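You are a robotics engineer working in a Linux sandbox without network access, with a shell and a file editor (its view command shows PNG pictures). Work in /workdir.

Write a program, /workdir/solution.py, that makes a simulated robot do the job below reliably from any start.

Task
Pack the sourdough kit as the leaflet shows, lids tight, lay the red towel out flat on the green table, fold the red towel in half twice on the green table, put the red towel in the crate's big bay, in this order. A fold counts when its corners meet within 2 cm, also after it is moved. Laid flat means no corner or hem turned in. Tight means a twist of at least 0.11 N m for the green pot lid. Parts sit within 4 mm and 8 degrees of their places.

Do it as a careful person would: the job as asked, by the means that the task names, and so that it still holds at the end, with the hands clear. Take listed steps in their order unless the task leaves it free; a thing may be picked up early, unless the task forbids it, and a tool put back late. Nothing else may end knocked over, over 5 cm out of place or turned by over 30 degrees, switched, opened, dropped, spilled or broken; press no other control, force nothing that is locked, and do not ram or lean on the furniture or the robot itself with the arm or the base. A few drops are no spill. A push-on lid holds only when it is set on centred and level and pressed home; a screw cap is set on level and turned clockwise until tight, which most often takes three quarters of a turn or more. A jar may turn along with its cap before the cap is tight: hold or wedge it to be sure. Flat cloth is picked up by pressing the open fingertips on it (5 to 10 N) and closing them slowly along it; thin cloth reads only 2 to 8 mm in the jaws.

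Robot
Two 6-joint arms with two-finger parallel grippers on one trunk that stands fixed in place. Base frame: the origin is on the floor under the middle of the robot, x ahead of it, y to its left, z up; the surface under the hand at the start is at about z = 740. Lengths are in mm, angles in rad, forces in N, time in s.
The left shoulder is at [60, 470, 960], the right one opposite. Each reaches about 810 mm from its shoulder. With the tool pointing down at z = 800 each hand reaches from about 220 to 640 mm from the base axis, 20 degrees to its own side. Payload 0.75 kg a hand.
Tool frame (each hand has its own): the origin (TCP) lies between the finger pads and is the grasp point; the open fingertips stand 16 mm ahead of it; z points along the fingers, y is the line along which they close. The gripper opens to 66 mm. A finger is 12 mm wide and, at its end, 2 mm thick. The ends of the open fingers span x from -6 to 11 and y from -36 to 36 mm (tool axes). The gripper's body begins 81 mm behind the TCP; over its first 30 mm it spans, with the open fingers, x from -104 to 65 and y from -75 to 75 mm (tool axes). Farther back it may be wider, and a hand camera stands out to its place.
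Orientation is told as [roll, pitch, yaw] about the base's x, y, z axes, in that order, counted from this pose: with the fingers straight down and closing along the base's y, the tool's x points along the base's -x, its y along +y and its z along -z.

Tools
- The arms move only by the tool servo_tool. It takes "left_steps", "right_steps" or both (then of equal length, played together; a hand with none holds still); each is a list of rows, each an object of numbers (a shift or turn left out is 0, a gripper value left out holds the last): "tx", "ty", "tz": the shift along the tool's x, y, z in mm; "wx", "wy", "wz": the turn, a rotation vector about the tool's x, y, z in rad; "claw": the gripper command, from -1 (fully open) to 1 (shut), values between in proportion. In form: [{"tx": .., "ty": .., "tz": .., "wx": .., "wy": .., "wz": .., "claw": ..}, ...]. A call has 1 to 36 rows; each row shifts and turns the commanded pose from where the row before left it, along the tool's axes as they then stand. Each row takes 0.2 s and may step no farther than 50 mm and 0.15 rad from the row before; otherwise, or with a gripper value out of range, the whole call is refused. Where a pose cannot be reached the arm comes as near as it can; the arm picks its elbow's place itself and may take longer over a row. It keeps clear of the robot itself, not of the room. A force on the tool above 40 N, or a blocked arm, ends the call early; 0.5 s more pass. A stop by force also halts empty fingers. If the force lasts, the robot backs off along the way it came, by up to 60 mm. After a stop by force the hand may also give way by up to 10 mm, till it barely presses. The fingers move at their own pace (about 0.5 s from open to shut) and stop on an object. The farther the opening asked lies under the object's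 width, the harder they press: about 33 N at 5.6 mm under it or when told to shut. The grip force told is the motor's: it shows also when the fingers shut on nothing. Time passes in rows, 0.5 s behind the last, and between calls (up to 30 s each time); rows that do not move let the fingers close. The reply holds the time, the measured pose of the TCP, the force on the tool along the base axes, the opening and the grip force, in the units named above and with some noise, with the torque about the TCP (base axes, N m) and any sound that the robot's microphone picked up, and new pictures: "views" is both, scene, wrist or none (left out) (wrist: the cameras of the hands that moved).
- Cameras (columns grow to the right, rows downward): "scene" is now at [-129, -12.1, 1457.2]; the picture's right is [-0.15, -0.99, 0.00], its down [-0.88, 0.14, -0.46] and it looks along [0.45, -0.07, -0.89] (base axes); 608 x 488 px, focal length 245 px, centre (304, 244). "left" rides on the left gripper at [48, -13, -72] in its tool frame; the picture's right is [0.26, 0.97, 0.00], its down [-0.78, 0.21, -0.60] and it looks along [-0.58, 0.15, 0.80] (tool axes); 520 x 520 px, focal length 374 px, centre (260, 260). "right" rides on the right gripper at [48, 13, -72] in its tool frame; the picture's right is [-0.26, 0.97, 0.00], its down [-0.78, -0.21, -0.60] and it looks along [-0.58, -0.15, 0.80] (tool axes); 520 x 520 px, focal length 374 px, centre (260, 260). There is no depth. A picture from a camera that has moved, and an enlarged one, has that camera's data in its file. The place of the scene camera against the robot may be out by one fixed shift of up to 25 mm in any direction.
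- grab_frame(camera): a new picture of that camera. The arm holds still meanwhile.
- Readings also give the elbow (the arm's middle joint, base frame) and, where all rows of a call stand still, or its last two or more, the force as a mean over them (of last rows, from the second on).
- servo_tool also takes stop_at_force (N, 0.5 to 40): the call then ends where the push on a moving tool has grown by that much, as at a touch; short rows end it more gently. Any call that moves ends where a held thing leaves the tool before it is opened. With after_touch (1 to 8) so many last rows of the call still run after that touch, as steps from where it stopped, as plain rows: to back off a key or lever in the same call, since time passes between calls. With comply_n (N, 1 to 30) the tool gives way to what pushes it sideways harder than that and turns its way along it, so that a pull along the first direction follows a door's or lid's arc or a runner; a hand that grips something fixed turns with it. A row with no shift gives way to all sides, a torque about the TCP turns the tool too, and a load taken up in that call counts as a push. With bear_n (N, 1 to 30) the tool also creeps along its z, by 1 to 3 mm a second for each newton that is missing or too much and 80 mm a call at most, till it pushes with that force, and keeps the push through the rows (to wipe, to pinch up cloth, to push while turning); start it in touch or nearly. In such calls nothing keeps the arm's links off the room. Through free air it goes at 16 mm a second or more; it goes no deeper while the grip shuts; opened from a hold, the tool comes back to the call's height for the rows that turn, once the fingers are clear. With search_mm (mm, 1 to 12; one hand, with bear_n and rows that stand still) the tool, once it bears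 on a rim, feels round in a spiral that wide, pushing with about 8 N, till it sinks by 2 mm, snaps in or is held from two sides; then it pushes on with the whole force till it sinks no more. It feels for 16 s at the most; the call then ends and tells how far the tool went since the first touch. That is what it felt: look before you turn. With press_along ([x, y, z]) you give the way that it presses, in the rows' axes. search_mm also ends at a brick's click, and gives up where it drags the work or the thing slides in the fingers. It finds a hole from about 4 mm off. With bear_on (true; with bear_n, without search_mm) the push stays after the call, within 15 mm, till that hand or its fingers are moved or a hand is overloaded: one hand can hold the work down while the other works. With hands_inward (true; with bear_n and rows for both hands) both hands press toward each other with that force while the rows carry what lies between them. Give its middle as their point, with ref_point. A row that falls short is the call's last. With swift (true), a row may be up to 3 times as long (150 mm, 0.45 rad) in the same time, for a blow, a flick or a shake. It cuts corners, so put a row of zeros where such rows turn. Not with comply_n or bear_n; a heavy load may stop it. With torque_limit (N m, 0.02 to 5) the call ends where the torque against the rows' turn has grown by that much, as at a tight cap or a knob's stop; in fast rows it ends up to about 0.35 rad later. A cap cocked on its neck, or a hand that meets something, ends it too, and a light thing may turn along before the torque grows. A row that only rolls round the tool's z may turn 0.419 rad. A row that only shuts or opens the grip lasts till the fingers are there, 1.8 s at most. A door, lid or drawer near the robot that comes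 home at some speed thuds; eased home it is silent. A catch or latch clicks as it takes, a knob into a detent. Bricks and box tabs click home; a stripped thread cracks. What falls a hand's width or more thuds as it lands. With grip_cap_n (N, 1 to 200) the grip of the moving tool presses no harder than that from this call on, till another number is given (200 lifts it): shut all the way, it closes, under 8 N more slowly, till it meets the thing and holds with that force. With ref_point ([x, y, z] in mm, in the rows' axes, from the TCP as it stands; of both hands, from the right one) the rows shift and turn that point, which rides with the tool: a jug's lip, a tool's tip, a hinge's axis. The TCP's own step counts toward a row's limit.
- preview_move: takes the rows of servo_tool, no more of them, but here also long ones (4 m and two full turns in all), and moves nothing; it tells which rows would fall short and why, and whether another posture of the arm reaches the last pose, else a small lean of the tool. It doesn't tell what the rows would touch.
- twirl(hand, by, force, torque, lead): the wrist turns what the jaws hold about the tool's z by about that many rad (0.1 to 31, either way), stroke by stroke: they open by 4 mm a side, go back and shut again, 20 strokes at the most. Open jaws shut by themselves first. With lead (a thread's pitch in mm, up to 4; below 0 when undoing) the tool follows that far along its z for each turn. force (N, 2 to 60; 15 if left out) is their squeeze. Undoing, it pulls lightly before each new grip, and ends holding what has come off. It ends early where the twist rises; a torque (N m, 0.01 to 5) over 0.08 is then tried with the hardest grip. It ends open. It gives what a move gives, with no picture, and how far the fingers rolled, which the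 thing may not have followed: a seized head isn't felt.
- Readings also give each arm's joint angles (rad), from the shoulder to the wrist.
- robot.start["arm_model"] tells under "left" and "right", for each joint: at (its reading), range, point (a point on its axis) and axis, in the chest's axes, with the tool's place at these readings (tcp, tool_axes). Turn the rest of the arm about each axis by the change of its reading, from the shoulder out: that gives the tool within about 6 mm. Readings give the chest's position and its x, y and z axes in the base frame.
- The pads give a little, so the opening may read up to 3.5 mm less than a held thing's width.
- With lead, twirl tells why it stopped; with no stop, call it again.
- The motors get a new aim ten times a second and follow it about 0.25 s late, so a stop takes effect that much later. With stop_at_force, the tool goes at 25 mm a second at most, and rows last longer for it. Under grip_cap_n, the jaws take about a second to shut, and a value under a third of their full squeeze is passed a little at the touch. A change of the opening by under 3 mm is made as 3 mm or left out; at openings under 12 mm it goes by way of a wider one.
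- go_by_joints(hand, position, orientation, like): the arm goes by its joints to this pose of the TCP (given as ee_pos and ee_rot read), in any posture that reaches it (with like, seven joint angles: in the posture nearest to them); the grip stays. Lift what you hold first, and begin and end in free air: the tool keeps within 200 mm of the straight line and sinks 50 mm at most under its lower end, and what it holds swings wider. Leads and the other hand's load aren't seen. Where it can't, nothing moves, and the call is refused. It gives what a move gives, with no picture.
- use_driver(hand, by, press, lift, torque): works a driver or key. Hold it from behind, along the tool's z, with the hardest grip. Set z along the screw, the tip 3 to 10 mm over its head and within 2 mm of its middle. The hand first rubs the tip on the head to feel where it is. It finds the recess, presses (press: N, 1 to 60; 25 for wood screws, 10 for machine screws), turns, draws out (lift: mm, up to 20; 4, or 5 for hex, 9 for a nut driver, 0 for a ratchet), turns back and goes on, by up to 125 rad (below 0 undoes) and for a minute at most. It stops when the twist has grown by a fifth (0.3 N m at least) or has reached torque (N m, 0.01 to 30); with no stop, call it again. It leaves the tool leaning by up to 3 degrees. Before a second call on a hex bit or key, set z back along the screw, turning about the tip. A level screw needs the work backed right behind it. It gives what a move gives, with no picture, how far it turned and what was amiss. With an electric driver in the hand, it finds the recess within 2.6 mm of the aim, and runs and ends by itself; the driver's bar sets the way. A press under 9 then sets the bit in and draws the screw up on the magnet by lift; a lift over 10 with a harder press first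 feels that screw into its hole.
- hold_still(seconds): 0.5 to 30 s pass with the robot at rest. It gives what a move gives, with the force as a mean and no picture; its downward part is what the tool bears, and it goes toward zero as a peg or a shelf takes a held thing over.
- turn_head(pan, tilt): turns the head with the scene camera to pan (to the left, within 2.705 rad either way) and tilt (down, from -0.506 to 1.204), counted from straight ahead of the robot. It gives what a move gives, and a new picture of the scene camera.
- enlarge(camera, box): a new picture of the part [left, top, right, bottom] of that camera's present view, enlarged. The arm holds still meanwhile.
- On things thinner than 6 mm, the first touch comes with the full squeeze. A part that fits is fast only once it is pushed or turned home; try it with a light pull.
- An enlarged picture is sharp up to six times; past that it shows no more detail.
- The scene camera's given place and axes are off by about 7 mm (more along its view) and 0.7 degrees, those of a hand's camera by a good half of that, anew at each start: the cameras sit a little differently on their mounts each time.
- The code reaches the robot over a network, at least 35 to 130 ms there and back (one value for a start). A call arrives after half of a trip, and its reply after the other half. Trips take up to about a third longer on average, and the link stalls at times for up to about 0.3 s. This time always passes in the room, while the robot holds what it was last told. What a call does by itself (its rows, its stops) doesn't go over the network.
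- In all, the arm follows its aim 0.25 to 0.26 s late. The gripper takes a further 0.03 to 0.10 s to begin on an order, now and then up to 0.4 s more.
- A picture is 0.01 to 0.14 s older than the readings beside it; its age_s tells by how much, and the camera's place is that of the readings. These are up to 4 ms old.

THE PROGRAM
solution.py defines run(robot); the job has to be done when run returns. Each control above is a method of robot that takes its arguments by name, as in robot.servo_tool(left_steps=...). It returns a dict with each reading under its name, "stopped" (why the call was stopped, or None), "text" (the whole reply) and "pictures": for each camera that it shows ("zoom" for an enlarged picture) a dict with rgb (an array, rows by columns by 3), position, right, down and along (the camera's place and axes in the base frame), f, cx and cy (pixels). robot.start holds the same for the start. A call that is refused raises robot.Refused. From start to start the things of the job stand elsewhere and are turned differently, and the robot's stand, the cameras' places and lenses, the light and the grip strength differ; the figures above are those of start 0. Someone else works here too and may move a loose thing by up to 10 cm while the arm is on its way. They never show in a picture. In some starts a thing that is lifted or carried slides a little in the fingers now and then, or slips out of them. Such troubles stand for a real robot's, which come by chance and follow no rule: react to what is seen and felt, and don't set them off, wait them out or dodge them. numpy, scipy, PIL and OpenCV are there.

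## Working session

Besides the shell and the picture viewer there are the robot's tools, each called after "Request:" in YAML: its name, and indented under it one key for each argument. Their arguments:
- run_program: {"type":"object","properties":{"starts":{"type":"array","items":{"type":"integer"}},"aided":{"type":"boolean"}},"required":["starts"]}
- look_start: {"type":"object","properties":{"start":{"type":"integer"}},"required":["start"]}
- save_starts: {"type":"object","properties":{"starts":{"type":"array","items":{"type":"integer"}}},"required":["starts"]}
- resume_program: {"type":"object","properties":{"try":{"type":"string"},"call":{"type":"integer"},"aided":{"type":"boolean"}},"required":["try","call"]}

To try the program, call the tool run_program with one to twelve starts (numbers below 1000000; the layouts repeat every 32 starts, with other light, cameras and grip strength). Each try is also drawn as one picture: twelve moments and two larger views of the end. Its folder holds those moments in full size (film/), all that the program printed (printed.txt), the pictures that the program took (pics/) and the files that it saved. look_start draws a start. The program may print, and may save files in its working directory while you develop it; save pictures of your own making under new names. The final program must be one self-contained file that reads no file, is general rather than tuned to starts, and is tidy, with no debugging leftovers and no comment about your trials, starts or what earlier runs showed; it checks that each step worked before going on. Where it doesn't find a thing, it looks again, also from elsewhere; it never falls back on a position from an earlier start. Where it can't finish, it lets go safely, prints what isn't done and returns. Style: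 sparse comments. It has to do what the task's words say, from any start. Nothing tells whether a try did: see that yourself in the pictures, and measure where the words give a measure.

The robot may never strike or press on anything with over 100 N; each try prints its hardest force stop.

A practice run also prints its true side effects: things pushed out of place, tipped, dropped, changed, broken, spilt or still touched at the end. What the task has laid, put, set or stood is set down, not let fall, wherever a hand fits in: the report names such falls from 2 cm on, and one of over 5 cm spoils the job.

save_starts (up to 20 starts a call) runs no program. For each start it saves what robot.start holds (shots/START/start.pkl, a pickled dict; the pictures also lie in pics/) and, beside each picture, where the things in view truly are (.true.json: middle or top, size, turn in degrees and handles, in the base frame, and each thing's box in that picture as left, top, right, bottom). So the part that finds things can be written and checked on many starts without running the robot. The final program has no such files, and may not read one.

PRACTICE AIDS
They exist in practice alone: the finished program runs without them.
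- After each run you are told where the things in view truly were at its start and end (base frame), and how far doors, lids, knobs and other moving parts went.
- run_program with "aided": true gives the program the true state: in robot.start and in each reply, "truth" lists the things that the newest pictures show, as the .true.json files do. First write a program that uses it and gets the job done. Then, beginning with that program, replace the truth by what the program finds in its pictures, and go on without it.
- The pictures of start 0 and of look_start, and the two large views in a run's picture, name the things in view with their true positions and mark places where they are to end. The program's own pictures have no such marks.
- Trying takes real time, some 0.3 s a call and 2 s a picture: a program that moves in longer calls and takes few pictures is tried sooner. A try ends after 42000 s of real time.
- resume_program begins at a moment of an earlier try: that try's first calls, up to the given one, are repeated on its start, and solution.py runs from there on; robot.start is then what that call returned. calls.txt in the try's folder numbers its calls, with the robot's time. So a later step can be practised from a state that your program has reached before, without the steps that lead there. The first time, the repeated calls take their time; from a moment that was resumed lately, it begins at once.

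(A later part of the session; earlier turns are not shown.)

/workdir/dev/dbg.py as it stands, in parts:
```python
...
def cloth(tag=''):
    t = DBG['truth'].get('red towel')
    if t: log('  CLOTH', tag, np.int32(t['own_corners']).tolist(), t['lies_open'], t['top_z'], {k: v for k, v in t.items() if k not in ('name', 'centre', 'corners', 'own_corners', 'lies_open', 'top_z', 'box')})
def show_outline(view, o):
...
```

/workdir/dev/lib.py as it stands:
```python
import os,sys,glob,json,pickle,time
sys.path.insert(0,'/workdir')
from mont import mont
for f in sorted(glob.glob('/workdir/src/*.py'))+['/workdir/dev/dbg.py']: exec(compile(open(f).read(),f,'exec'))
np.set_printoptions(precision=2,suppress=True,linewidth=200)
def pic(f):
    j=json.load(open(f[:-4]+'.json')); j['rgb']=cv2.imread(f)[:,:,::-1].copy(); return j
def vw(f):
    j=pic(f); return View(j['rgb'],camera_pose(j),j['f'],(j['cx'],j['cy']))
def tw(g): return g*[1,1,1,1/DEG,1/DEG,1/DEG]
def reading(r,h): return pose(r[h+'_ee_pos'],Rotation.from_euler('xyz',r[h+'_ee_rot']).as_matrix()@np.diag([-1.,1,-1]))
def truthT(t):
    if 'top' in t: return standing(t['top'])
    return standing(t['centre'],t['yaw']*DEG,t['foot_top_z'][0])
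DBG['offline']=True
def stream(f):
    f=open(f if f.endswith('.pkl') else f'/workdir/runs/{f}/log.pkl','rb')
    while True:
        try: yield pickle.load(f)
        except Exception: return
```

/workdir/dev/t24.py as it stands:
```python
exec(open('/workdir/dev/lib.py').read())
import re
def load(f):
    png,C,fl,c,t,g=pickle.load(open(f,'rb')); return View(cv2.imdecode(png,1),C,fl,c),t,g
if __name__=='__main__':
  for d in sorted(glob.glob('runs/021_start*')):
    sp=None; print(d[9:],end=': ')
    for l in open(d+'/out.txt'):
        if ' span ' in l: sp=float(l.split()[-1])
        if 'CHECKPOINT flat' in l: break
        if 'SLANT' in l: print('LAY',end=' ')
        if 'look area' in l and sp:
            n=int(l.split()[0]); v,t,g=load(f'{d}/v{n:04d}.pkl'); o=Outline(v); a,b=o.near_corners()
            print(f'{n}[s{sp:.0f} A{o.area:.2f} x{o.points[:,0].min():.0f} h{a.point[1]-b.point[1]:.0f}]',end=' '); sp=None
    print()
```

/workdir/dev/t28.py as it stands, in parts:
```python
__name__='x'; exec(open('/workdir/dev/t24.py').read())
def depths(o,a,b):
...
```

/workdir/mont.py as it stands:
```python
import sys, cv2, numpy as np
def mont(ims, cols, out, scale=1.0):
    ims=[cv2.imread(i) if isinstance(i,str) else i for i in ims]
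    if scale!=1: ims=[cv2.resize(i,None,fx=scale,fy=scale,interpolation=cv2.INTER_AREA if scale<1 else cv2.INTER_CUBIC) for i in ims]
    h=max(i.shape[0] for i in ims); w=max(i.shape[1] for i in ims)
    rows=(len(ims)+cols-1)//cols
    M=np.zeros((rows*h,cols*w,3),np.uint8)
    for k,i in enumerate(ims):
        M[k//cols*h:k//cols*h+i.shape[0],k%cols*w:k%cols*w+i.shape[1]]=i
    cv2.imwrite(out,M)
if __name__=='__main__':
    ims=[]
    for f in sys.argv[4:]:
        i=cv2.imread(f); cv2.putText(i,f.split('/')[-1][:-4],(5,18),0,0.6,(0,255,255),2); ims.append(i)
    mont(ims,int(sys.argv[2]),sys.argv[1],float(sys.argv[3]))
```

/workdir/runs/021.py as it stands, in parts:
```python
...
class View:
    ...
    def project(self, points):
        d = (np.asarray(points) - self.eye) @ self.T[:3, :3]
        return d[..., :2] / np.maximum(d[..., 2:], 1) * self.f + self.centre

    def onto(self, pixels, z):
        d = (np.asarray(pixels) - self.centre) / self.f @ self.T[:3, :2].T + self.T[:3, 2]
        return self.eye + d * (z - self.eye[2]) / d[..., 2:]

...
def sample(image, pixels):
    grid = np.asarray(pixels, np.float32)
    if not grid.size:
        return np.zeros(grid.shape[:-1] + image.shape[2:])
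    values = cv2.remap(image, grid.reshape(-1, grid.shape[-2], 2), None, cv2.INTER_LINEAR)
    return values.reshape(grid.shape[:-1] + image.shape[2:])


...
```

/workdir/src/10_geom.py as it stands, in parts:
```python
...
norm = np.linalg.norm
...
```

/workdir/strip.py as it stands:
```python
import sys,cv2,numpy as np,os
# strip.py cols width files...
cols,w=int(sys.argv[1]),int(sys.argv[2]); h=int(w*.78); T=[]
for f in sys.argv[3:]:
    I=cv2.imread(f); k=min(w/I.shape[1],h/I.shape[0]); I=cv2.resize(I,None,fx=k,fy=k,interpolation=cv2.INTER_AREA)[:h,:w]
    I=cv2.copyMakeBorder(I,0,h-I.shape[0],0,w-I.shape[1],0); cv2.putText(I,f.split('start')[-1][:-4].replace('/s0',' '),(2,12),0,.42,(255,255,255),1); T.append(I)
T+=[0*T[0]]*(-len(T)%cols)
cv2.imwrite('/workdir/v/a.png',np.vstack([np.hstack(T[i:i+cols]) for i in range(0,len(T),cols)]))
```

```bash
cd /workdir && sed -n '/def corner_grasp/,/^class/p;/def fold_lengthwise/,$p' dev/70_towel_021.py | head -90; for d in runs/021_start*; do echo $d; grep -B1 CHECKPOINT $d/out.txt | grep -A1 CLOTH | grep -v '^--' | paste - - | cut -c1-170; done
```

```text
def corner_grasp(point, hem, side, slant=90, play=20):
    """A pinch with the outer fingertip just inside a corner, closing at that slant to the long hem."""
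    c, s = np.cos(slant * DEG), np.sin(slant * DEG)
    way = c * hem + s * side
    return Grasp(point + (5 + 9 * s) * hem + (5 + 5 * c) * side + GAPE / 2 * way, way, play)


def tip_grasp(tip):
    if tip.hem is None:
        return Grasp(tip.point - (GAPE / 2 + 10) * tip.out, -tip.out, 40 if tip.angle < 75 * DEG else 90)
    return corner_grasp(tip.point, tip.hem, -np.sqrt(2) * tip.out - tip.hem, 80)


def reaching(arm, point, yaw, toward, least=0):
    """The tool pose with the fingertips at the point, leaning toward that bearing by as nearly least degrees as it can."""
    options = []
    for lean in sorted(range(0, 85, 3), key=lambda lean: abs(lean - least)):
        R = spin(lean * DEG * np.cross(heading(toward), Z)) @ downward(yaw)
        T = pose(point - R @ TIP, R)
        options.append((arm.strain(T), T))
        if options[-1][0] < 0.6:
            break
    return min(options, key=first)[1]


def limb(arm, T):
    """Points of the hand and the forearm."""
    q = arm.joints(T)
    elbow = arm.shoulder + spin(q[0] * Z) @ spin(q[1] * Y) @ UPPER
    core = np.vstack([np.linspace(carry(T, -110 * Z), wrist(T), 4), np.linspace(wrist(T), elbow, 10)])
    return np.vstack([carry(T, hand_points(GAPE))] + [core + 35 * way for way in (X, Y, Z, -X, -Y, -Z)])


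class Folder:
    def fold_lengthwise(self):
        """Lifts the towel by its middle line, so that both halves hang, and lays them down together."""
        def plan(outline):
            c = outline.corners()
            ends, way = (c[2:].mean(0), c[:2].mean(0)), unit(c[1] + c[2] - c[0] - c[3])
            return {arm: Grasp(end + 18 * unit(c.mean(0) - end) + OFFSETS[0] * way, way, 0) for arm, end in zip(self.rig.arms, ends)}

        self.pinch(plan, False)
        self.yaws = {arm: -arm.sign * np.pi / 2 for arm in self.yaws}
        span, length = self.span() + 4, (SHORT - GAPE) / 2
        self.move({arm: self.place(arm) + 100 * Z for arm in self.yaws}, self.abreast(SHORT / 2, span, length + 45), speed=150)
        span = self.stretch(SHORT / 2, length + 45, span + 10)
        self.lay(self.abreast(50, span, 0), -X, length)
        again(self, self.abreast(50, span, 0), -X, length)  #DBG
        self.slip_off(-X)

    def fold_across(self):
        arm, length = self.rig.left, (LONG - GAPE) / 2

        def plan(outline):
            c = outline.corners()
            way = unit(c[2] + c[3] - c[0] - c[1])
            return {arm: Grasp(c.mean(0) + OFFSETS[1] * way, way, 0)}

        way = -self.pinch(plan, False, 5)[arm]
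        spot = self.place(arm) * (1, 1, 0)
        self.move({arm: spot + (length + 60) * Z}, speed=150)
        end = {arm: spot + (spot[1] + self.origin[1] + 10) * way}
        self.lay(end, way, length + 10)
        again(self, end, way, length + 10)  #DBG
        self.slip_off(way)

    def stow(self):
        """Lifts the folded towel by its last fold and lays it into the bay."""
        arm, crate, length = self.rig.right, self.scene.crate, LONG / 2 - GAPE - 5

        def plan(outline):
            c = outline.corners()
            way = unit(c[2] + c[3] - c[0] - c[1])
            return {arm: Grasp(c[:2].mean(0) + (GAPE / 2 + OFFSETS[2]) * way, way, 0)}

        behind = self.pinch(plan, height=8)[arm]
        turn, relief, options = self.yaws[arm] - bearing(-behind), Relief(self.scene, 'towel'), []
        for way in np.array([X, -X, Y, -Y]) @ crate.T[:3, :3].T:
            end = carry(crate.T, Crate.BAY) + (length - LONG / 4) * way
            T = reaching(arm, end + 14 * Z, bearing(way) + turn, arm.radial(end))
            start = reaching(arm, end + (length + 45) * (Z - way), bearing(way) + turn, arm.radial(end - (length + 45) * way))
            options.append((relief.cost(arm, T, hand_points(24)) + 40 * arm.strain(start) ** 3 + 180 - tilt(T) / DEG
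                            + 50 * max(way @ crate.T[:3, 1], 0), way, end))
        cost, way, end = min(options, key=first)
        log('stow', cost, way, end)  #DBG
        self.move({arm: self.place(arm) + (length + 110) * Z}, speed=150)
        snap(self.rig, 'carry')  #DBG
        self.yaws[arm] = bearing(way) + turn
        end = end - self.origin
        self.move({arm: end + (length + 110) * Z - (length + 10) * way}, rest=3, speed=150)
runs/021_start0
runs/021_start1
162 304s   CLOTH  [[616, -132, 741], [264, -133, 747], [256, 259, 741], [605, 258, 751]] 0.99 751.0 {}	162 304s CHECKPOINT flat
179 336s   CLOTH laidB [[482, -130, 742], [478, -126, 741], [478, 266, 741], [479, 259, 753]] 0.49 757.0 {}	182 344s CHECKPOINT fold1
198 381s   CLOTH laidB [[474, 127, 741], [388, 106, 742], [427, 168, 741], [441, 156, 758]] 0.26 776.0 {}	201 389s CHECKPOINT fold2
runs/021_start10
172 312s   CLOTH  [[264, -130, 741], [616, -122, 746], [618, 262, 741], [266, 267, 746]] 1.0 757.0 {}	172 312s CHECKPOINT flat
187 347s   CLOTH laidB [[469, -130, 741], [473, -122, 748], [473, 263, 742], [467, 269, 742]] 0.47 771.0 {}	190 360s CHECKPOINT fold1
205 397s   CLOTH laidB [[455, 174, 743], [454, 164, 741], [479, 160, 757], [445, 180, 742]] 0.24 796.0 {}	208 414s CHECKPOINT fold2
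runs/021_start11
runs/021_start15
runs/021_start2
runs/021_start22
runs/021_start25
runs/021_start3
174 348s   CLOTH  [[263, 248, 741], [606, 229, 750], [608, -148, 741], [256, -148, 741]] 0.98 750.0 {}	174 348s CHECKPOINT flat
190 385s   CLOTH laidB [[467, 246, 741], [462, 231, 752], [473, -145, 742], [464, -152, 741]] 0.48 772.0 {}	193 392s CHECKPOINT fold1
208 425s   CLOTH laidB [[450, 195, 741], [420, 180, 755], [469, 167, 741], [446, 189, 741]] 0.25 773.0 {}	211 443s CHECKPOINT fold2
runs/021_start4
runs/021_start5
291 564s   CLOTH  [[625, -177, 741], [280, -171, 748], [276, 219, 741], [621, 208, 759]] 0.99 759.0 {}	291 564s CHECKPOINT flat
306 600s   CLOTH laidB [[491, -171, 741], [468, -175, 741], [481, 221, 741], [482, 216, 760]] 0.48 767.0 {}	309 607s CHECKPOINT fold1
324 643s   CLOTH laidB [[476, 61, 741], [455, 131, 746], [479, 151, 741], [477, 165, 753]] 0.25 772.0 {}	327 651s CHECKPOINT fold2
runs/021_start8
```

```bash
cd /workdir && grep -v "lower\|swept" runs/023_start10/out.txt | cut -c1-170 | head -50; ls runs/023_start10/*.jpg; python3 strip.py 4 420 $(for s in 1:162 10:172 3:174 5:291; do n=${s#*:}; ls runs/021_start${s%:*}/s*.jpg | awk -v n=$n '{k=substr($0,index($0,"/s0")+2,4)+0; if(k>n) print}' | grep -E "hung|look" | sed -n '2,5p'; done)
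```

```text
grep: runs/023_start10/out.txt: No such file or directory
ls: cannot access 'runs/023_start10/*.jpg': No such file or directory
```

View /workdir/v/a.png

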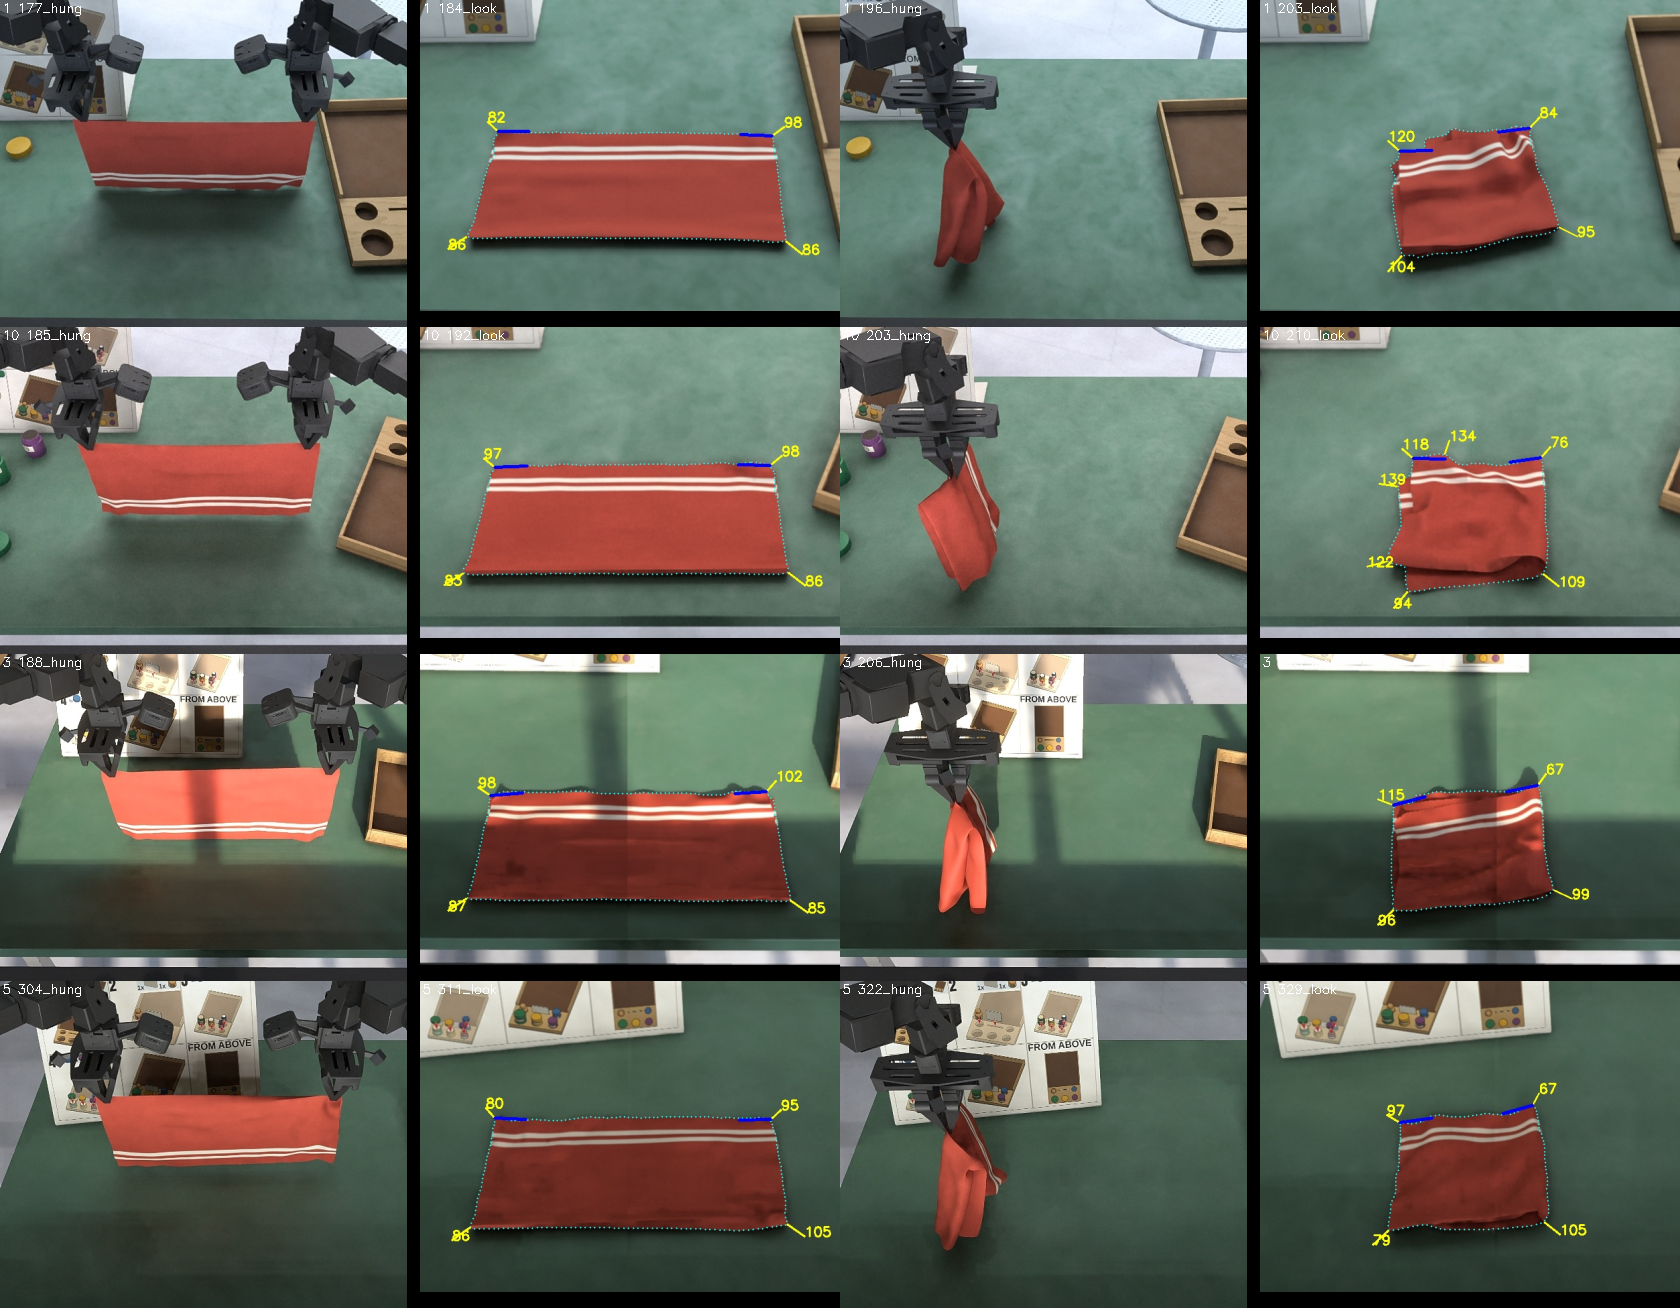

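```bash
cd /workdir && for s in 1 10 3 5; do echo start $s; sed -n '/CHECKPOINT flat/,/CHECKPOINT fold2/p' runs/021_start$s/out.txt | grep -v "moved\|look area" | cut -c1-190; done; python3 - <<'E'
exec(open('/workdir/dev/lib.py').read())
for i,(n,k,r,t) in enumerate(stream('024_start10')):
    if 5<=i<=10:
        print(i+1,n,len(k.get('left_steps',[])),[round(x.get('claw',9),2) for x in k.get('left_steps',[])][:8],r.get('time_s'),r.get('stopped'))
        for h in ('left','right'): print('   ',h,r[h+'_ee_pos'],r[h+'_ee_rot'],r[h+'_ft_force'],r[h+'_grip_width'],r[h+'_grip_force'])
E
```

```text
start 1
162 304s CHECKPOINT flat
164 304s   CLOTH  [[616, -132, 741], [264, -133, 747], [256, 259, 741], [605, 258, 751]] 0.99 751.0 {}
167 313s   ! servo_tool {'stopped': 'stopped in row 5 (left hand): the held thing left the tool; the commanded pose is now the measured one'}
169 315s pinch left [438.7 248.1 742. ] yaw -90 lean 0 [ 1.7 -2.5 18.1] 2.0 50.0
169 315s pinch right [ 444.7 -108.7  742. ] yaw 90 lean 0 [ 2.8  0.2 19.8] 2.0 50.0
172 320s span 384.103045903645 369.3522033787808
175 326s   CLOTH laidA [[481, -131, 742], [479, -126, 741], [477, 266, 741], [478, 260, 753]] 0.49 757.0 {}
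177 331s   CLOTH hung [[490, -130, 750], [480, -126, 749], [481, 266, 748], [496, 259, 756]] 0.06 926.0 {}
179 336s   CLOTH laidB [[482, -130, 742], [478, -126, 741], [478, 266, 741], [479, 259, 753]] 0.49 757.0 {}
182 344s CHECKPOINT fold1
184 344s   CLOTH  [[481, -132, 742], [477, -128, 741], [478, 265, 741], [478, 258, 753]] 0.51 754.0 {}
190 361s pinch left [401.   72.3 742. ] yaw -0 lean 0 [ 0.7  1.9 10.3] 2.0 50.0
194 370s   CLOTH laidA [[478, 136, 741], [439, 161, 741], [437, 174, 741], [433, 161, 756]] 0.26 781.0 {}
196 375s   CLOTH hung [[460, 155, 757], [405, 143, 741], [424, 178, 741], [414, 198, 757]] 0.09 959.0 {}
198 381s   CLOTH laidB [[474, 127, 741], [388, 106, 742], [427, 168, 741], [441, 156, 758]] 0.26 776.0 {}
201 389s CHECKPOINT fold2
start 10
172 312s CHECKPOINT flat
174 312s   CLOTH  [[264, -130, 741], [616, -122, 746], [618, 262, 741], [266, 267, 746]] 1.0 757.0 {}
178 327s pinch left [445.5 242.6 742. ] yaw -90 lean 0 [-0.9 -0.3 11.6] 2.2 50.0
178 327s pinch right [ 447.3 -115.8  742. ] yaw 90 lean 0 [-1.3 -0.2  8.9] 2.2 50.0
180 331s span 372.3100681071787 363.95431544139024
183 337s   CLOTH laidA [[468, -130, 741], [472, -122, 749], [473, 262, 742], [467, 269, 741]] 0.47 770.0 {}
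185 342s   CLOTH hung [[479, -130, 757], [493, -122, 763], [498, 261, 760], [482, 265, 755]] 0.07 935.0 {}
187 347s   CLOTH laidB [[469, -130, 741], [473, -122, 748], [473, 263, 742], [467, 269, 742]] 0.47 771.0 {}
190 360s CHECKPOINT fold1
192 360s   CLOTH  [[469, -131, 741], [473, -122, 748], [473, 263, 742], [466, 268, 742]] 0.5 759.0 {}
197 376s pinch left [393.2  62.8 742. ] yaw 0 lean 0 [-2.6  1.7  6.7] 3.2 50.0
201 386s   CLOTH laidA [[467, 156, 741], [462, 127, 745], [492, 150, 741], [462, 172, 741]] 0.24 795.0 {}
203 391s   CLOTH hung [[454, 162, 764], [451, 153, 773], [447, 206, 775], [442, 174, 760]] 0.08 967.0 {}
205 397s   CLOTH laidB [[455, 174, 743], [454, 164, 741], [479, 160, 757], [445, 180, 742]] 0.24 796.0 {}
208 414s CHECKPOINT fold2
start 3
174 348s CHECKPOINT flat
176 348s   CLOTH  [[263, 248, 741], [606, 229, 750], [608, -148, 741], [256, -148, 741]] 0.98 750.0 {}
180 364s pinch left [447.8 207.8 742. ] yaw -91 lean 0 [-0.8  0.6 10.4] 2.5 50.0
180 364s pinch right [ 439.5 -150.   742. ] yaw 89 lean 0 [-2.  -0.4  6.3] 2.5 50.0
183 368s span 388.88097045828465 369.87307753563783
186 375s   CLOTH laidA [[466, 248, 741], [461, 232, 752], [470, -143, 741], [463, -151, 741]] 0.46 773.0 {}
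188 379s   CLOTH hung [[489, 240, 758], [498, 222, 772], [481, -150, 764], [480, -148, 762]] 0.06 938.0 {}
190 385s   CLOTH laidB [[467, 246, 741], [462, 231, 752], [473, -145, 742], [464, -152, 741]] 0.48 772.0 {}
193 392s CHECKPOINT fold1
195 392s   CLOTH  [[467, 246, 741], [462, 231, 752], [473, -145, 742], [464, -152, 741]] 0.51 756.0 {}
200 404s pinch left [391.4  29.5 742. ] yaw -0 lean 0 [-2.1  0.1 10.8] 3.2 50.0
204 414s   CLOTH laidA [[447, 199, 741], [425, 179, 756], [464, 172, 741], [444, 190, 741]] 0.25 774.0 {}
206 419s   CLOTH hung [[452, 216, 761], [426, 224, 781], [470, 180, 770], [453, 186, 760]] 0.07 965.0 {}
208 425s   CLOTH laidB [[450, 195, 741], [420, 180, 755], [469, 167, 741], [446, 189, 741]] 0.25 773.0 {}
211 443s CHECKPOINT fold2
start 5
291 564s CHECKPOINT flat
293 564s   CLOTH  [[625, -177, 741], [280, -171, 748], [276, 219, 741], [621, 208, 759]] 0.99 759.0 {}
297 580s pinch left [441.9 202.6 742. ] yaw -91 lean 0 [-2.   1.2  9.3] 2.3 50.0
297 580s pinch right [ 443.  -154.5  742. ] yaw 89 lean 0 [-2.1 -2.4  9.6] 2.3 50.0
299 583s span 374.7941700808635 365.0384344849842
302 590s   CLOTH laidA [[492, -168, 741], [467, -174, 741], [479, 222, 741], [481, 217, 760]] 0.48 770.0 {}
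304 594s   CLOTH hung [[512, -172, 767], [483, -173, 778], [495, 217, 758], [522, 205, 768]] 0.08 935.0 {}
306 600s   CLOTH laidB [[491, -171, 741], [468, -175, 741], [481, 221, 741], [482, 216, 760]] 0.48 767.0 {}
309 607s CHECKPOINT fold1
311 607s   CLOTH  [[492, -170, 741], [469, -175, 741], [481, 221, 741], [482, 216, 760]] 0.51 764.0 {}
316 623s pinch left [392.6  29.2 742. ] yaw 0 lean 0 [-0.2 -1.6 10.1] 2.6 50.0
320 632s   CLOTH laidA [[479, 89, 741], [456, 127, 745], [471, 156, 741], [467, 168, 756]] 0.25 772.0 {}
322 637s   CLOTH hung [[462, 124, 770], [435, 152, 765], [452, 160, 762], [457, 186, 766]] 0.09 966.0 {}
324 643s   CLOTH laidB [[476, 61, 741], [455, 131, 746], [479, 151, 741], [477, 165, 753]] 0.25 772.0 {}
327 651s CHECKPOINT fold2
6 servo_tool 4 [9, 9, 9, 9] 320.3 None
    left [443.1, 239.3, 792.7] [0.035, 0.014, -1.567] [1.5, -0.4, 2.4] 50.0 0.0
    right [444.8, -101.3, 795.5] [0.009, -0.014, 1.578] [-0.1, 1.6, 2.6] 49.5 0.1
7 servo_tool 8 [9, 9, 9, 9, 9, 9, 9, 9] 322.4 None
    left [440.2, 240.3, 756.3] [0.028, 0.017, -1.567] [-0.8, 1.5, 10.4] 49.8 0.1
    right [445.6, -109.7, 757.3] [0.012, -0.003, 1.574] [-2.6, -2.3, 11.1] 49.5 0.0
8 servo_tool 6 [-0.26, -0.01, 0.24, 0.49, 0.75, 1.0] 325.4 stopped in row 5 (left hand): the held thing left the tool; the commanded pose is now the measured one
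    left [440.0, 239.9, 756.5] [0.026, 0.017, -1.567] [0.2, -0.4, 3.8] 7.8 0.1
    right [447.6, -108.8, 757.3] [0.01, -0.005, 1.573] [-3.1, -1.8, 2.6] 8.5 0.0
9 servo_tool 4 [9, 9, 9, 9] 326.7 None
    left [444.5, 238.0, 775.4] [0.047, 0.009, -1.565] [-1.0, 1.3, -3.3] 7.8 0.1
    right [448.6, -105.6, 779.7] [-0.004, -0.019, 1.573] [4.0, 3.1, -2.9] 8.5 0.0
10 servo_tool 1 [1.0] 327.5 None
    left [444.1, 237.8, 775.4] [0.045, 0.009, -1.564] [0.7, 0.2, 0.3] 2.0 32.8
    right [449.2, -104.6, 781.4] [-0.007, -0.023, 1.572] [7.9, 6.2, -3.4] 0.0 22.6
11 servo_tool 7 [9, 9, 9, 9, 9, 9, 9] 329.5 None
    left [440.7, 240.0, 951.2] [0.047, 0.012, -1.566] [-0.3, -0.6, -4.1] 2.0 33.1
    right [441.5, -107.6, 952.8] [0.007, -0.012, 1.574] [0.0, -0.8, -5.1] 0.0 22.9
```

```bash
cd /workdir && cat > dev/t33.py <<'E'
exec(open('/workdir/dev/t24.py').read().split("if __name__")[0])
T=[]
for f in sys.argv[1:]:
    v,t,g=load(f)
    for k,c in enumerate(np.array(t['own_corners'])+g):
        G=np.stack(np.meshgrid(c[0]+np.linspace(60,-60,360),c[1]+np.linspace(60,-60,360),742,indexing='ij'),-1)[:,:,0]
        I=np.uint8(sample(v.rgb,v.project(G)))[...,::-1].copy()
        p=v.onto(v.project(c),742); cv2.circle(I,(int(180-3*(p[1]-c[1])),int(180-3*(p[0]-c[0]))),3,(255,255,0),-1)
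        cv2.putText(I,f'{f[9:-4]} c{k} z{c[2]:.0f}',(3,14),0,.5,(255,255,255),1); T.append(I)
cv2.imwrite('v/a.png',np.vstack([np.hstack(T[i:i+4]) for i in range(0,len(T),4)]))
E
python3 dev/t33.py runs/021_start1/v0164.pkl runs/021_start10/v0174.pkl runs/021_start3/v0176.pkl runs/021_start5/v0293.pkl
```

```text
(no output)
```

View /workdir/v/a.png

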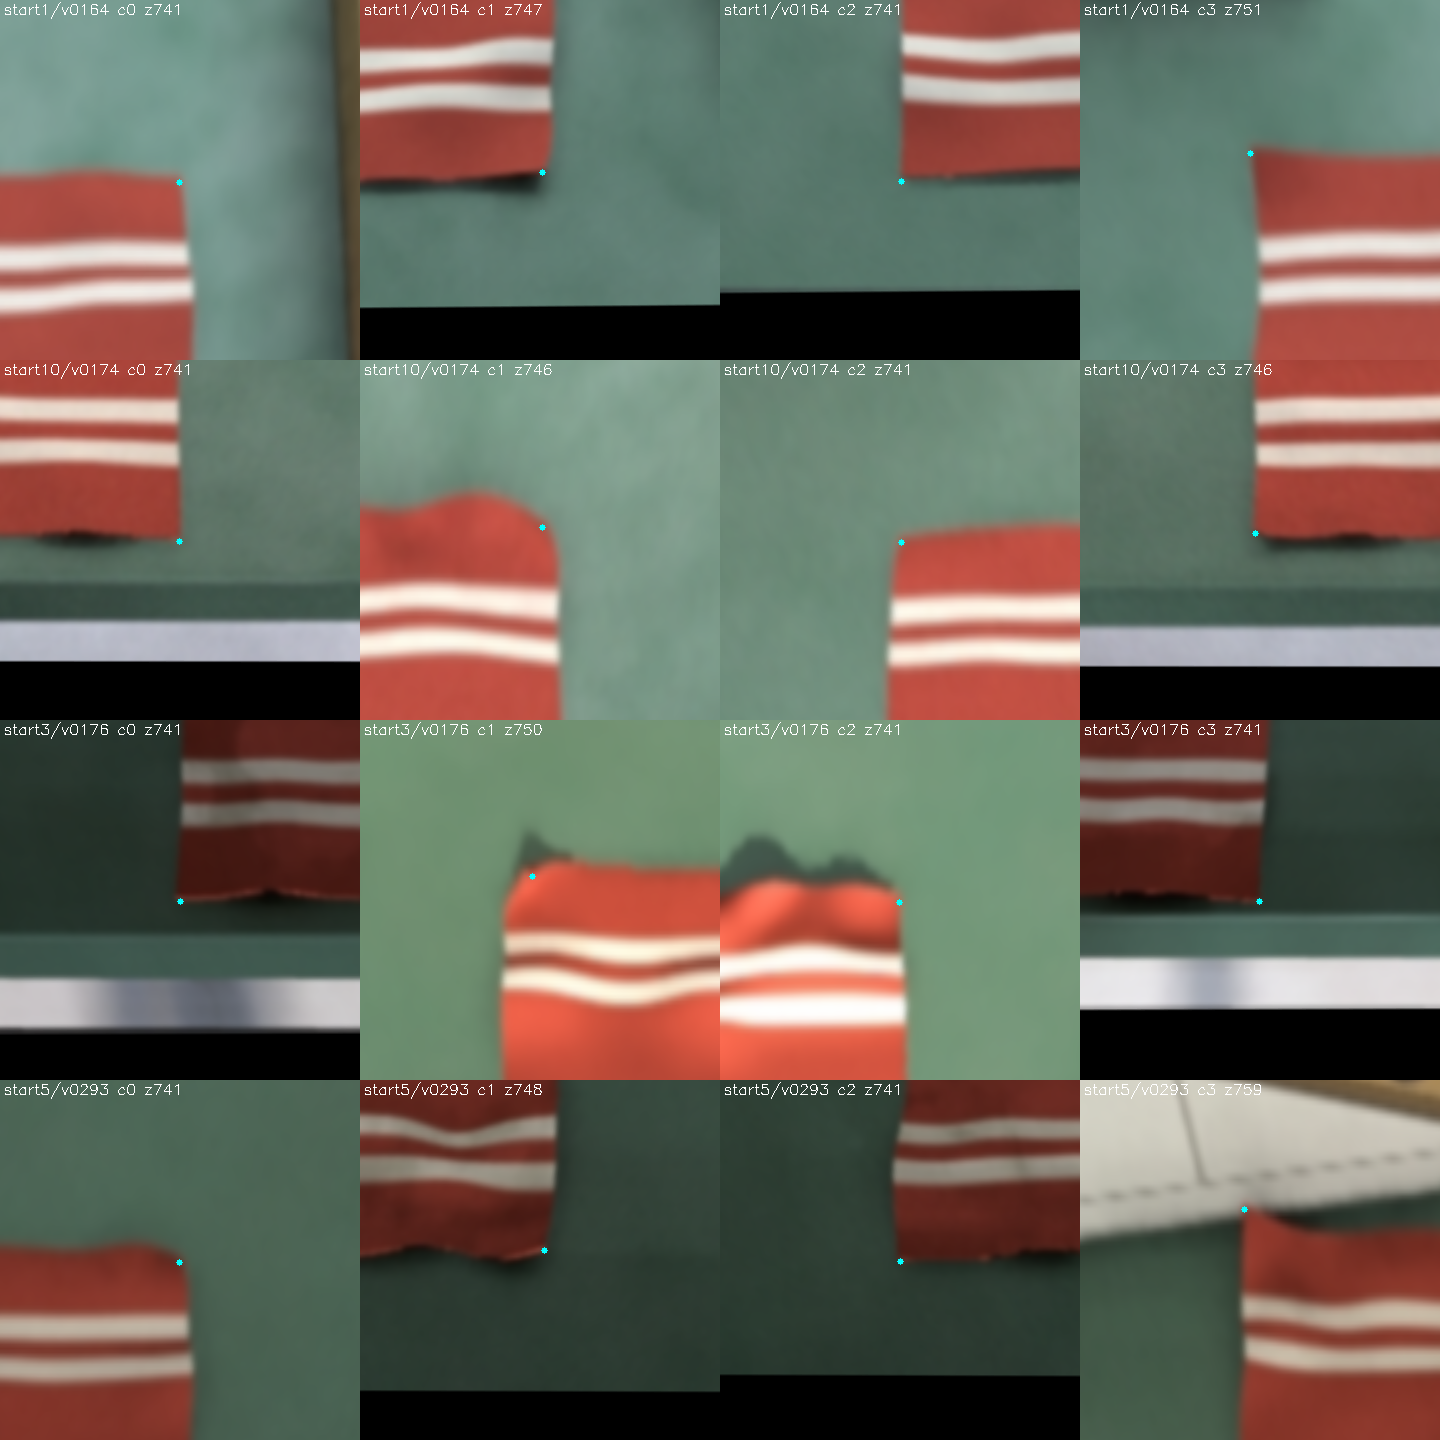

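```bash
cd /workdir && sed -n '/def lay(self/,/def flatten/p' dev/70_towel_021.py; sed -n '/def slip_off/,/^$/p' dev/70_towel_021.py; for s in 10 3; do sed -n '/CHECKPOINT clear/,/CHECKPOINT flat/p' runs/021_start$s/out.txt | grep "CLOTH\|pinch\|SLANT\|span" | uniq -f2 | cut -c1-150; done; cat > dev/t34.py <<'E'
exec(open('/workdir/dev/t24.py').read().split("if __name")[0])
R=[]
for d,k,last in (('10',1,174),('3',1,176),('1',3,164),('5',3,293)):
    T=[];prev=None
    for f in sorted(glob.glob(f'runs/021_start{d}/v*.pkl')):
        if int(f[-8:-4])>last: break
        v,t,g=load(f); c=np.array(t['own_corners'])[k]+g
        if prev is not None and norm(c-prev)<2 or c[2]>790: continue
        prev=c
        G=np.stack(np.meshgrid(c[0]+np.linspace(70,-70,240),c[1]+np.linspace(70,-70,240),c[2],indexing='ij'),-1)[:,:,0]
        I=np.uint8(sample(v.rgb,v.project(G)))[...,::-1].copy(); cv2.circle(I,(120,120),2,(255,255,0),-1)
        cv2.putText(I,f'{f[14:-4]} c{k} z{c[2]:.0f}',(3,14),0,.5,(255,255,255),1); T.append(I)
    T=T[-7:]; R.append(np.hstack(T+[0*T[0]]*(7-len(T))))
cv2.imwrite('v/a.png',np.vstack(R))
E
python3 dev/t34.py
```

```text
    def lay(self, ends, way, length, floor=0):
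        """Lays down what hangs that long from the hands, which go that way to the ends."""
        legs = [{arm: end - back * way + (floor + z) * Z for arm, end in ends.items()}
                for back, z in ((length + 50, length + 45), (length + 45, length + 8), (length - 60, length - 60), (22, 26), (0, 14))]
        self.move(legs[0], rest=3, speed=150)
        self.move(*legs[1:], speed=140)

    def slip_off(self, way):
        """Opens the fingers a little and goes on that way, so that the pleat falls forward."""
        arms = list(self.yaws)
        self.jaws(arms, (14, 24))
        self.withdraw(arms, 14 * way + 6 * Z, 30 * way + 45 * Z)

    def fold_lengthwise(self):
        """Lifts the towel by its middle line, so that both halves hang, and lays them down together."""
        def plan(outline):
            c = outline.corners()
            ends, way = (c[2:].mean(0), c[:2].mean(0)), unit(c[1] + c[2] - c[0] - c[3])
            return {arm: Grasp(end + 18 * unit(c.mean(0) - end) + OFFSETS[0] * way, way, 0) for arm, end in zip(self.rig.arms, ends)}

        self.pinch(plan, False)
        self.yaws = {arm: -arm.sign * np.pi / 2 for arm in self.yaws}
        span, length = self.span() + 4, (SHORT - GAPE) / 2
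        self.move({arm: self.place(arm) + 100 * Z for arm in self.yaws}, self.abreast(SHORT / 2, span, length + 45), speed=150)
        span = self.stretch(SHORT / 2, length + 45, span + 10)
        self.lay(self.abreast(50, span, 0), -X, length)
        again(self, self.abreast(50, span, 0), -X, length)  #DBG
        self.slip_off(-X)

    def fold_across(self):
        arm, length = self.rig.left, (LONG - GAPE) / 2

        def plan(outline):
            c = outline.corners()
            way = unit(c[2] + c[3] - c[0] - c[1])
            return {arm: Grasp(c.mean(0) + OFFSETS[1] * way, way, 0)}

        way = -self.pinch(plan, False, 5)[arm]
        spot = self.place(arm) * (1, 1, 0)
        self.move({arm: spot + (length + 60) * Z}, speed=150)
        end = {arm: spot + (spot[1] + self.origin[1] + 10) * way}
        self.lay(end, way, length + 10)
        again(self, end, way, length + 10)  #DBG
        self.slip_off(way)

    def stow(self):
        """Lifts the folded towel by its last fold and lays it into the bay."""
        arm, crate, length = self.rig.right, self.scene.crate, LONG / 2 - GAPE - 5

        def plan(outline):
            c = outline.corners()
            way = unit(c[2] + c[3] - c[0] - c[1])
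            return {arm: Grasp(c[:2].mean(0) + (GAPE / 2 + OFFSETS[2]) * way, way, 0)}

        behind = self.pinch(plan, height=8)[arm]
        turn, relief, options = self.yaws[arm] - bearing(-behind), Relief(self.scene, 'towel'), []
        for way in np.array([X, -X, Y, -Y]) @ crate.T[:3, :3].T:
            end = carry(crate.T, Crate.BAY) + (length - LONG / 4) * way
            T = reaching(arm, end + 14 * Z, bearing(way) + turn, arm.radial(end))
            start = reaching(arm, end + (length + 45) * (Z - way), bearing(way) + turn, arm.radial(end - (length + 45) * way))
            options.append((relief.cost(arm, T, hand_points(24)) + 40 * arm.strain(start) ** 3 + 180 - tilt(T) / DEG
                            + 50 * max(way @ crate.T[:3, 1], 0), way, end))
        cost, way, end = min(options, key=first)
        log('stow', cost, way, end)  #DBG
        self.move({arm: self.place(arm) + (length + 110) * Z}, speed=150)
        snap(self.rig, 'carry')  #DBG
        self.yaws[arm] = bearing(way) + turn
        end = end - self.origin
        self.move({arm: end + (length + 110) * Z - (length + 10) * way}, rest=3, speed=150)
        self.move(*[{arm: end - back * way + z * Z} for back, z in ((length + 10, length + 20), (length - 75, length - 50), (18, 34), (0, 20))], speed=120)
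        snap(self.rig, 'bay', ['right'])  #DBG
        self.slip_off(way)
    def slip_off(self, way):
        """Opens the fingers a little and goes on that way, so that the pleat falls forward."""
        arms = list(self.yaws)
        self.jaws(arms, (14, 24))
        self.withdraw(arms, 14 * way + 6 * Z, 30 * way + 45 * Z)

102 183s   CLOTH  [[461, 75, 741], [524, 0, 759], [342, 39, 741], [322, 189, 741]] 0.29 811.0 {}
107 195s pinch left [321.1 146.4 742. ] yaw -25 lean 0 [ -9.6 -23.   10.1] 2.2 50.0
112 206s   CLOTH  [[531, 88, 741], [285, -46, 748], [488, 61, 741], [584, 144, 902]] 0.31 938.0 {}
119 218s pinch right [320.6 -36.1 742. ] yaw 97 lean 0 [21.9  2.4  8.5] 2.8 50.0
130 230s span 480.495756835518 469.2373331226139
134 239s   CLOTH  [[356, 37, 744], [566, -151, 743], [359, 89, 741], [583, 314, 741]] 0.49 774.0 {}
139 246s   CLOTH  [[355, 29, 744], [567, -154, 743], [360, 83, 741], [625, 282, 741]] 0.49 774.0 {}
143 256s pinch left [398.7  77.7 742. ] yaw -66 lean 0 [20.9  8.5  9. ] 2.8 50.0
148 263s span 351.3946363042641 337.881066492168
152 272s   CLOTH  [[289, -114, 743], [568, -90, 746], [566, 237, 753], [298, 277, 741]] 0.84 782.0 {}
155 279s SLANT 0
157 279s   CLOTH  [[289, -114, 743], [571, -115, 746], [579, 259, 743], [298, 277, 741]] 0.87 760.0 {}
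161 289s pinch left [310.6 241.5 742. ] yaw -1 lean 0 [ -2.  -24.7  11. ] 2.5 50.0
161 289s pinch right [303.5 -90.2 742. ] yaw -1 lean 0 [-0.2 23.8  7.3] 2.0 50.0
164 294s span 311.24278526735213 303.1148914023895
172 312s   CLOTH  [[264, -130, 741], [616, -122, 746], [618, 262, 741], [266, 267, 746]] 1.0 757.0 {}
105 215s   CLOTH  [[481, -69, 741], [550, -166, 741], [351, -127, 741], [335, -5, 751]] 0.27 798.0 {}
110 227s pinch right [368.  -52.3 742. ] yaw 34 lean 0 [ 13.8 -19.8   9.3] 2.5 50.0
115 239s   CLOTH  [[526, -59, 741], [321, 14, 741], [430, -112, 741], [574, -96, 912]] 0.3 937.0 {}
122 252s pinch left [353.3  -3.7 742. ] yaw -116 lean 0 [20.2 -9.1  5.6] 2.9 50.0
130 262s span 395.11078956387166 386.99523608639333
134 272s   CLOTH  [[375, 42, 741], [587, 221, 756], [393, -36, 778], [566, -130, 761]] 0.45 782.0 {}
139 279s   CLOTH  [[372, 45, 742], [587, 226, 758], [412, -34, 759], [575, -178, 750]] 0.45 781.0 {}
144 290s pinch right [439.6 -28.7 742. ] yaw 109 lean 6 [12.8  5.5 14.5] 2.9 50.0
148 297s span 310.19543015626675 298.85921122330853
152 306s   CLOTH  [[322, 193, 743], [585, 182, 791], [570, -108, 783], [399, -182, 741]] 0.66 815.0 {}
156 316s SLANT 0
158 316s   CLOTH  [[321, 193, 743], [579, 161, 744], [587, -92, 769], [399, -183, 741]] 0.68 772.0 {}
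162 325s pinch left [344.7 149.  742. ] yaw 11 lean 0 [  5.9 -23.2  10.1] 2.2 50.0
162 325s pinch right [ 408.7 -167.   742. ] yaw 11 lean 0 [-4.6 24.6  8.9] 2.2 50.0
166 331s span 317.45756790467476 306.70512823051394
174 348s   CLOTH  [[263, 248, 741], [606, 229, 750], [608, -148, 741], [256, -148, 741]] 0.98 750.0 {}
```

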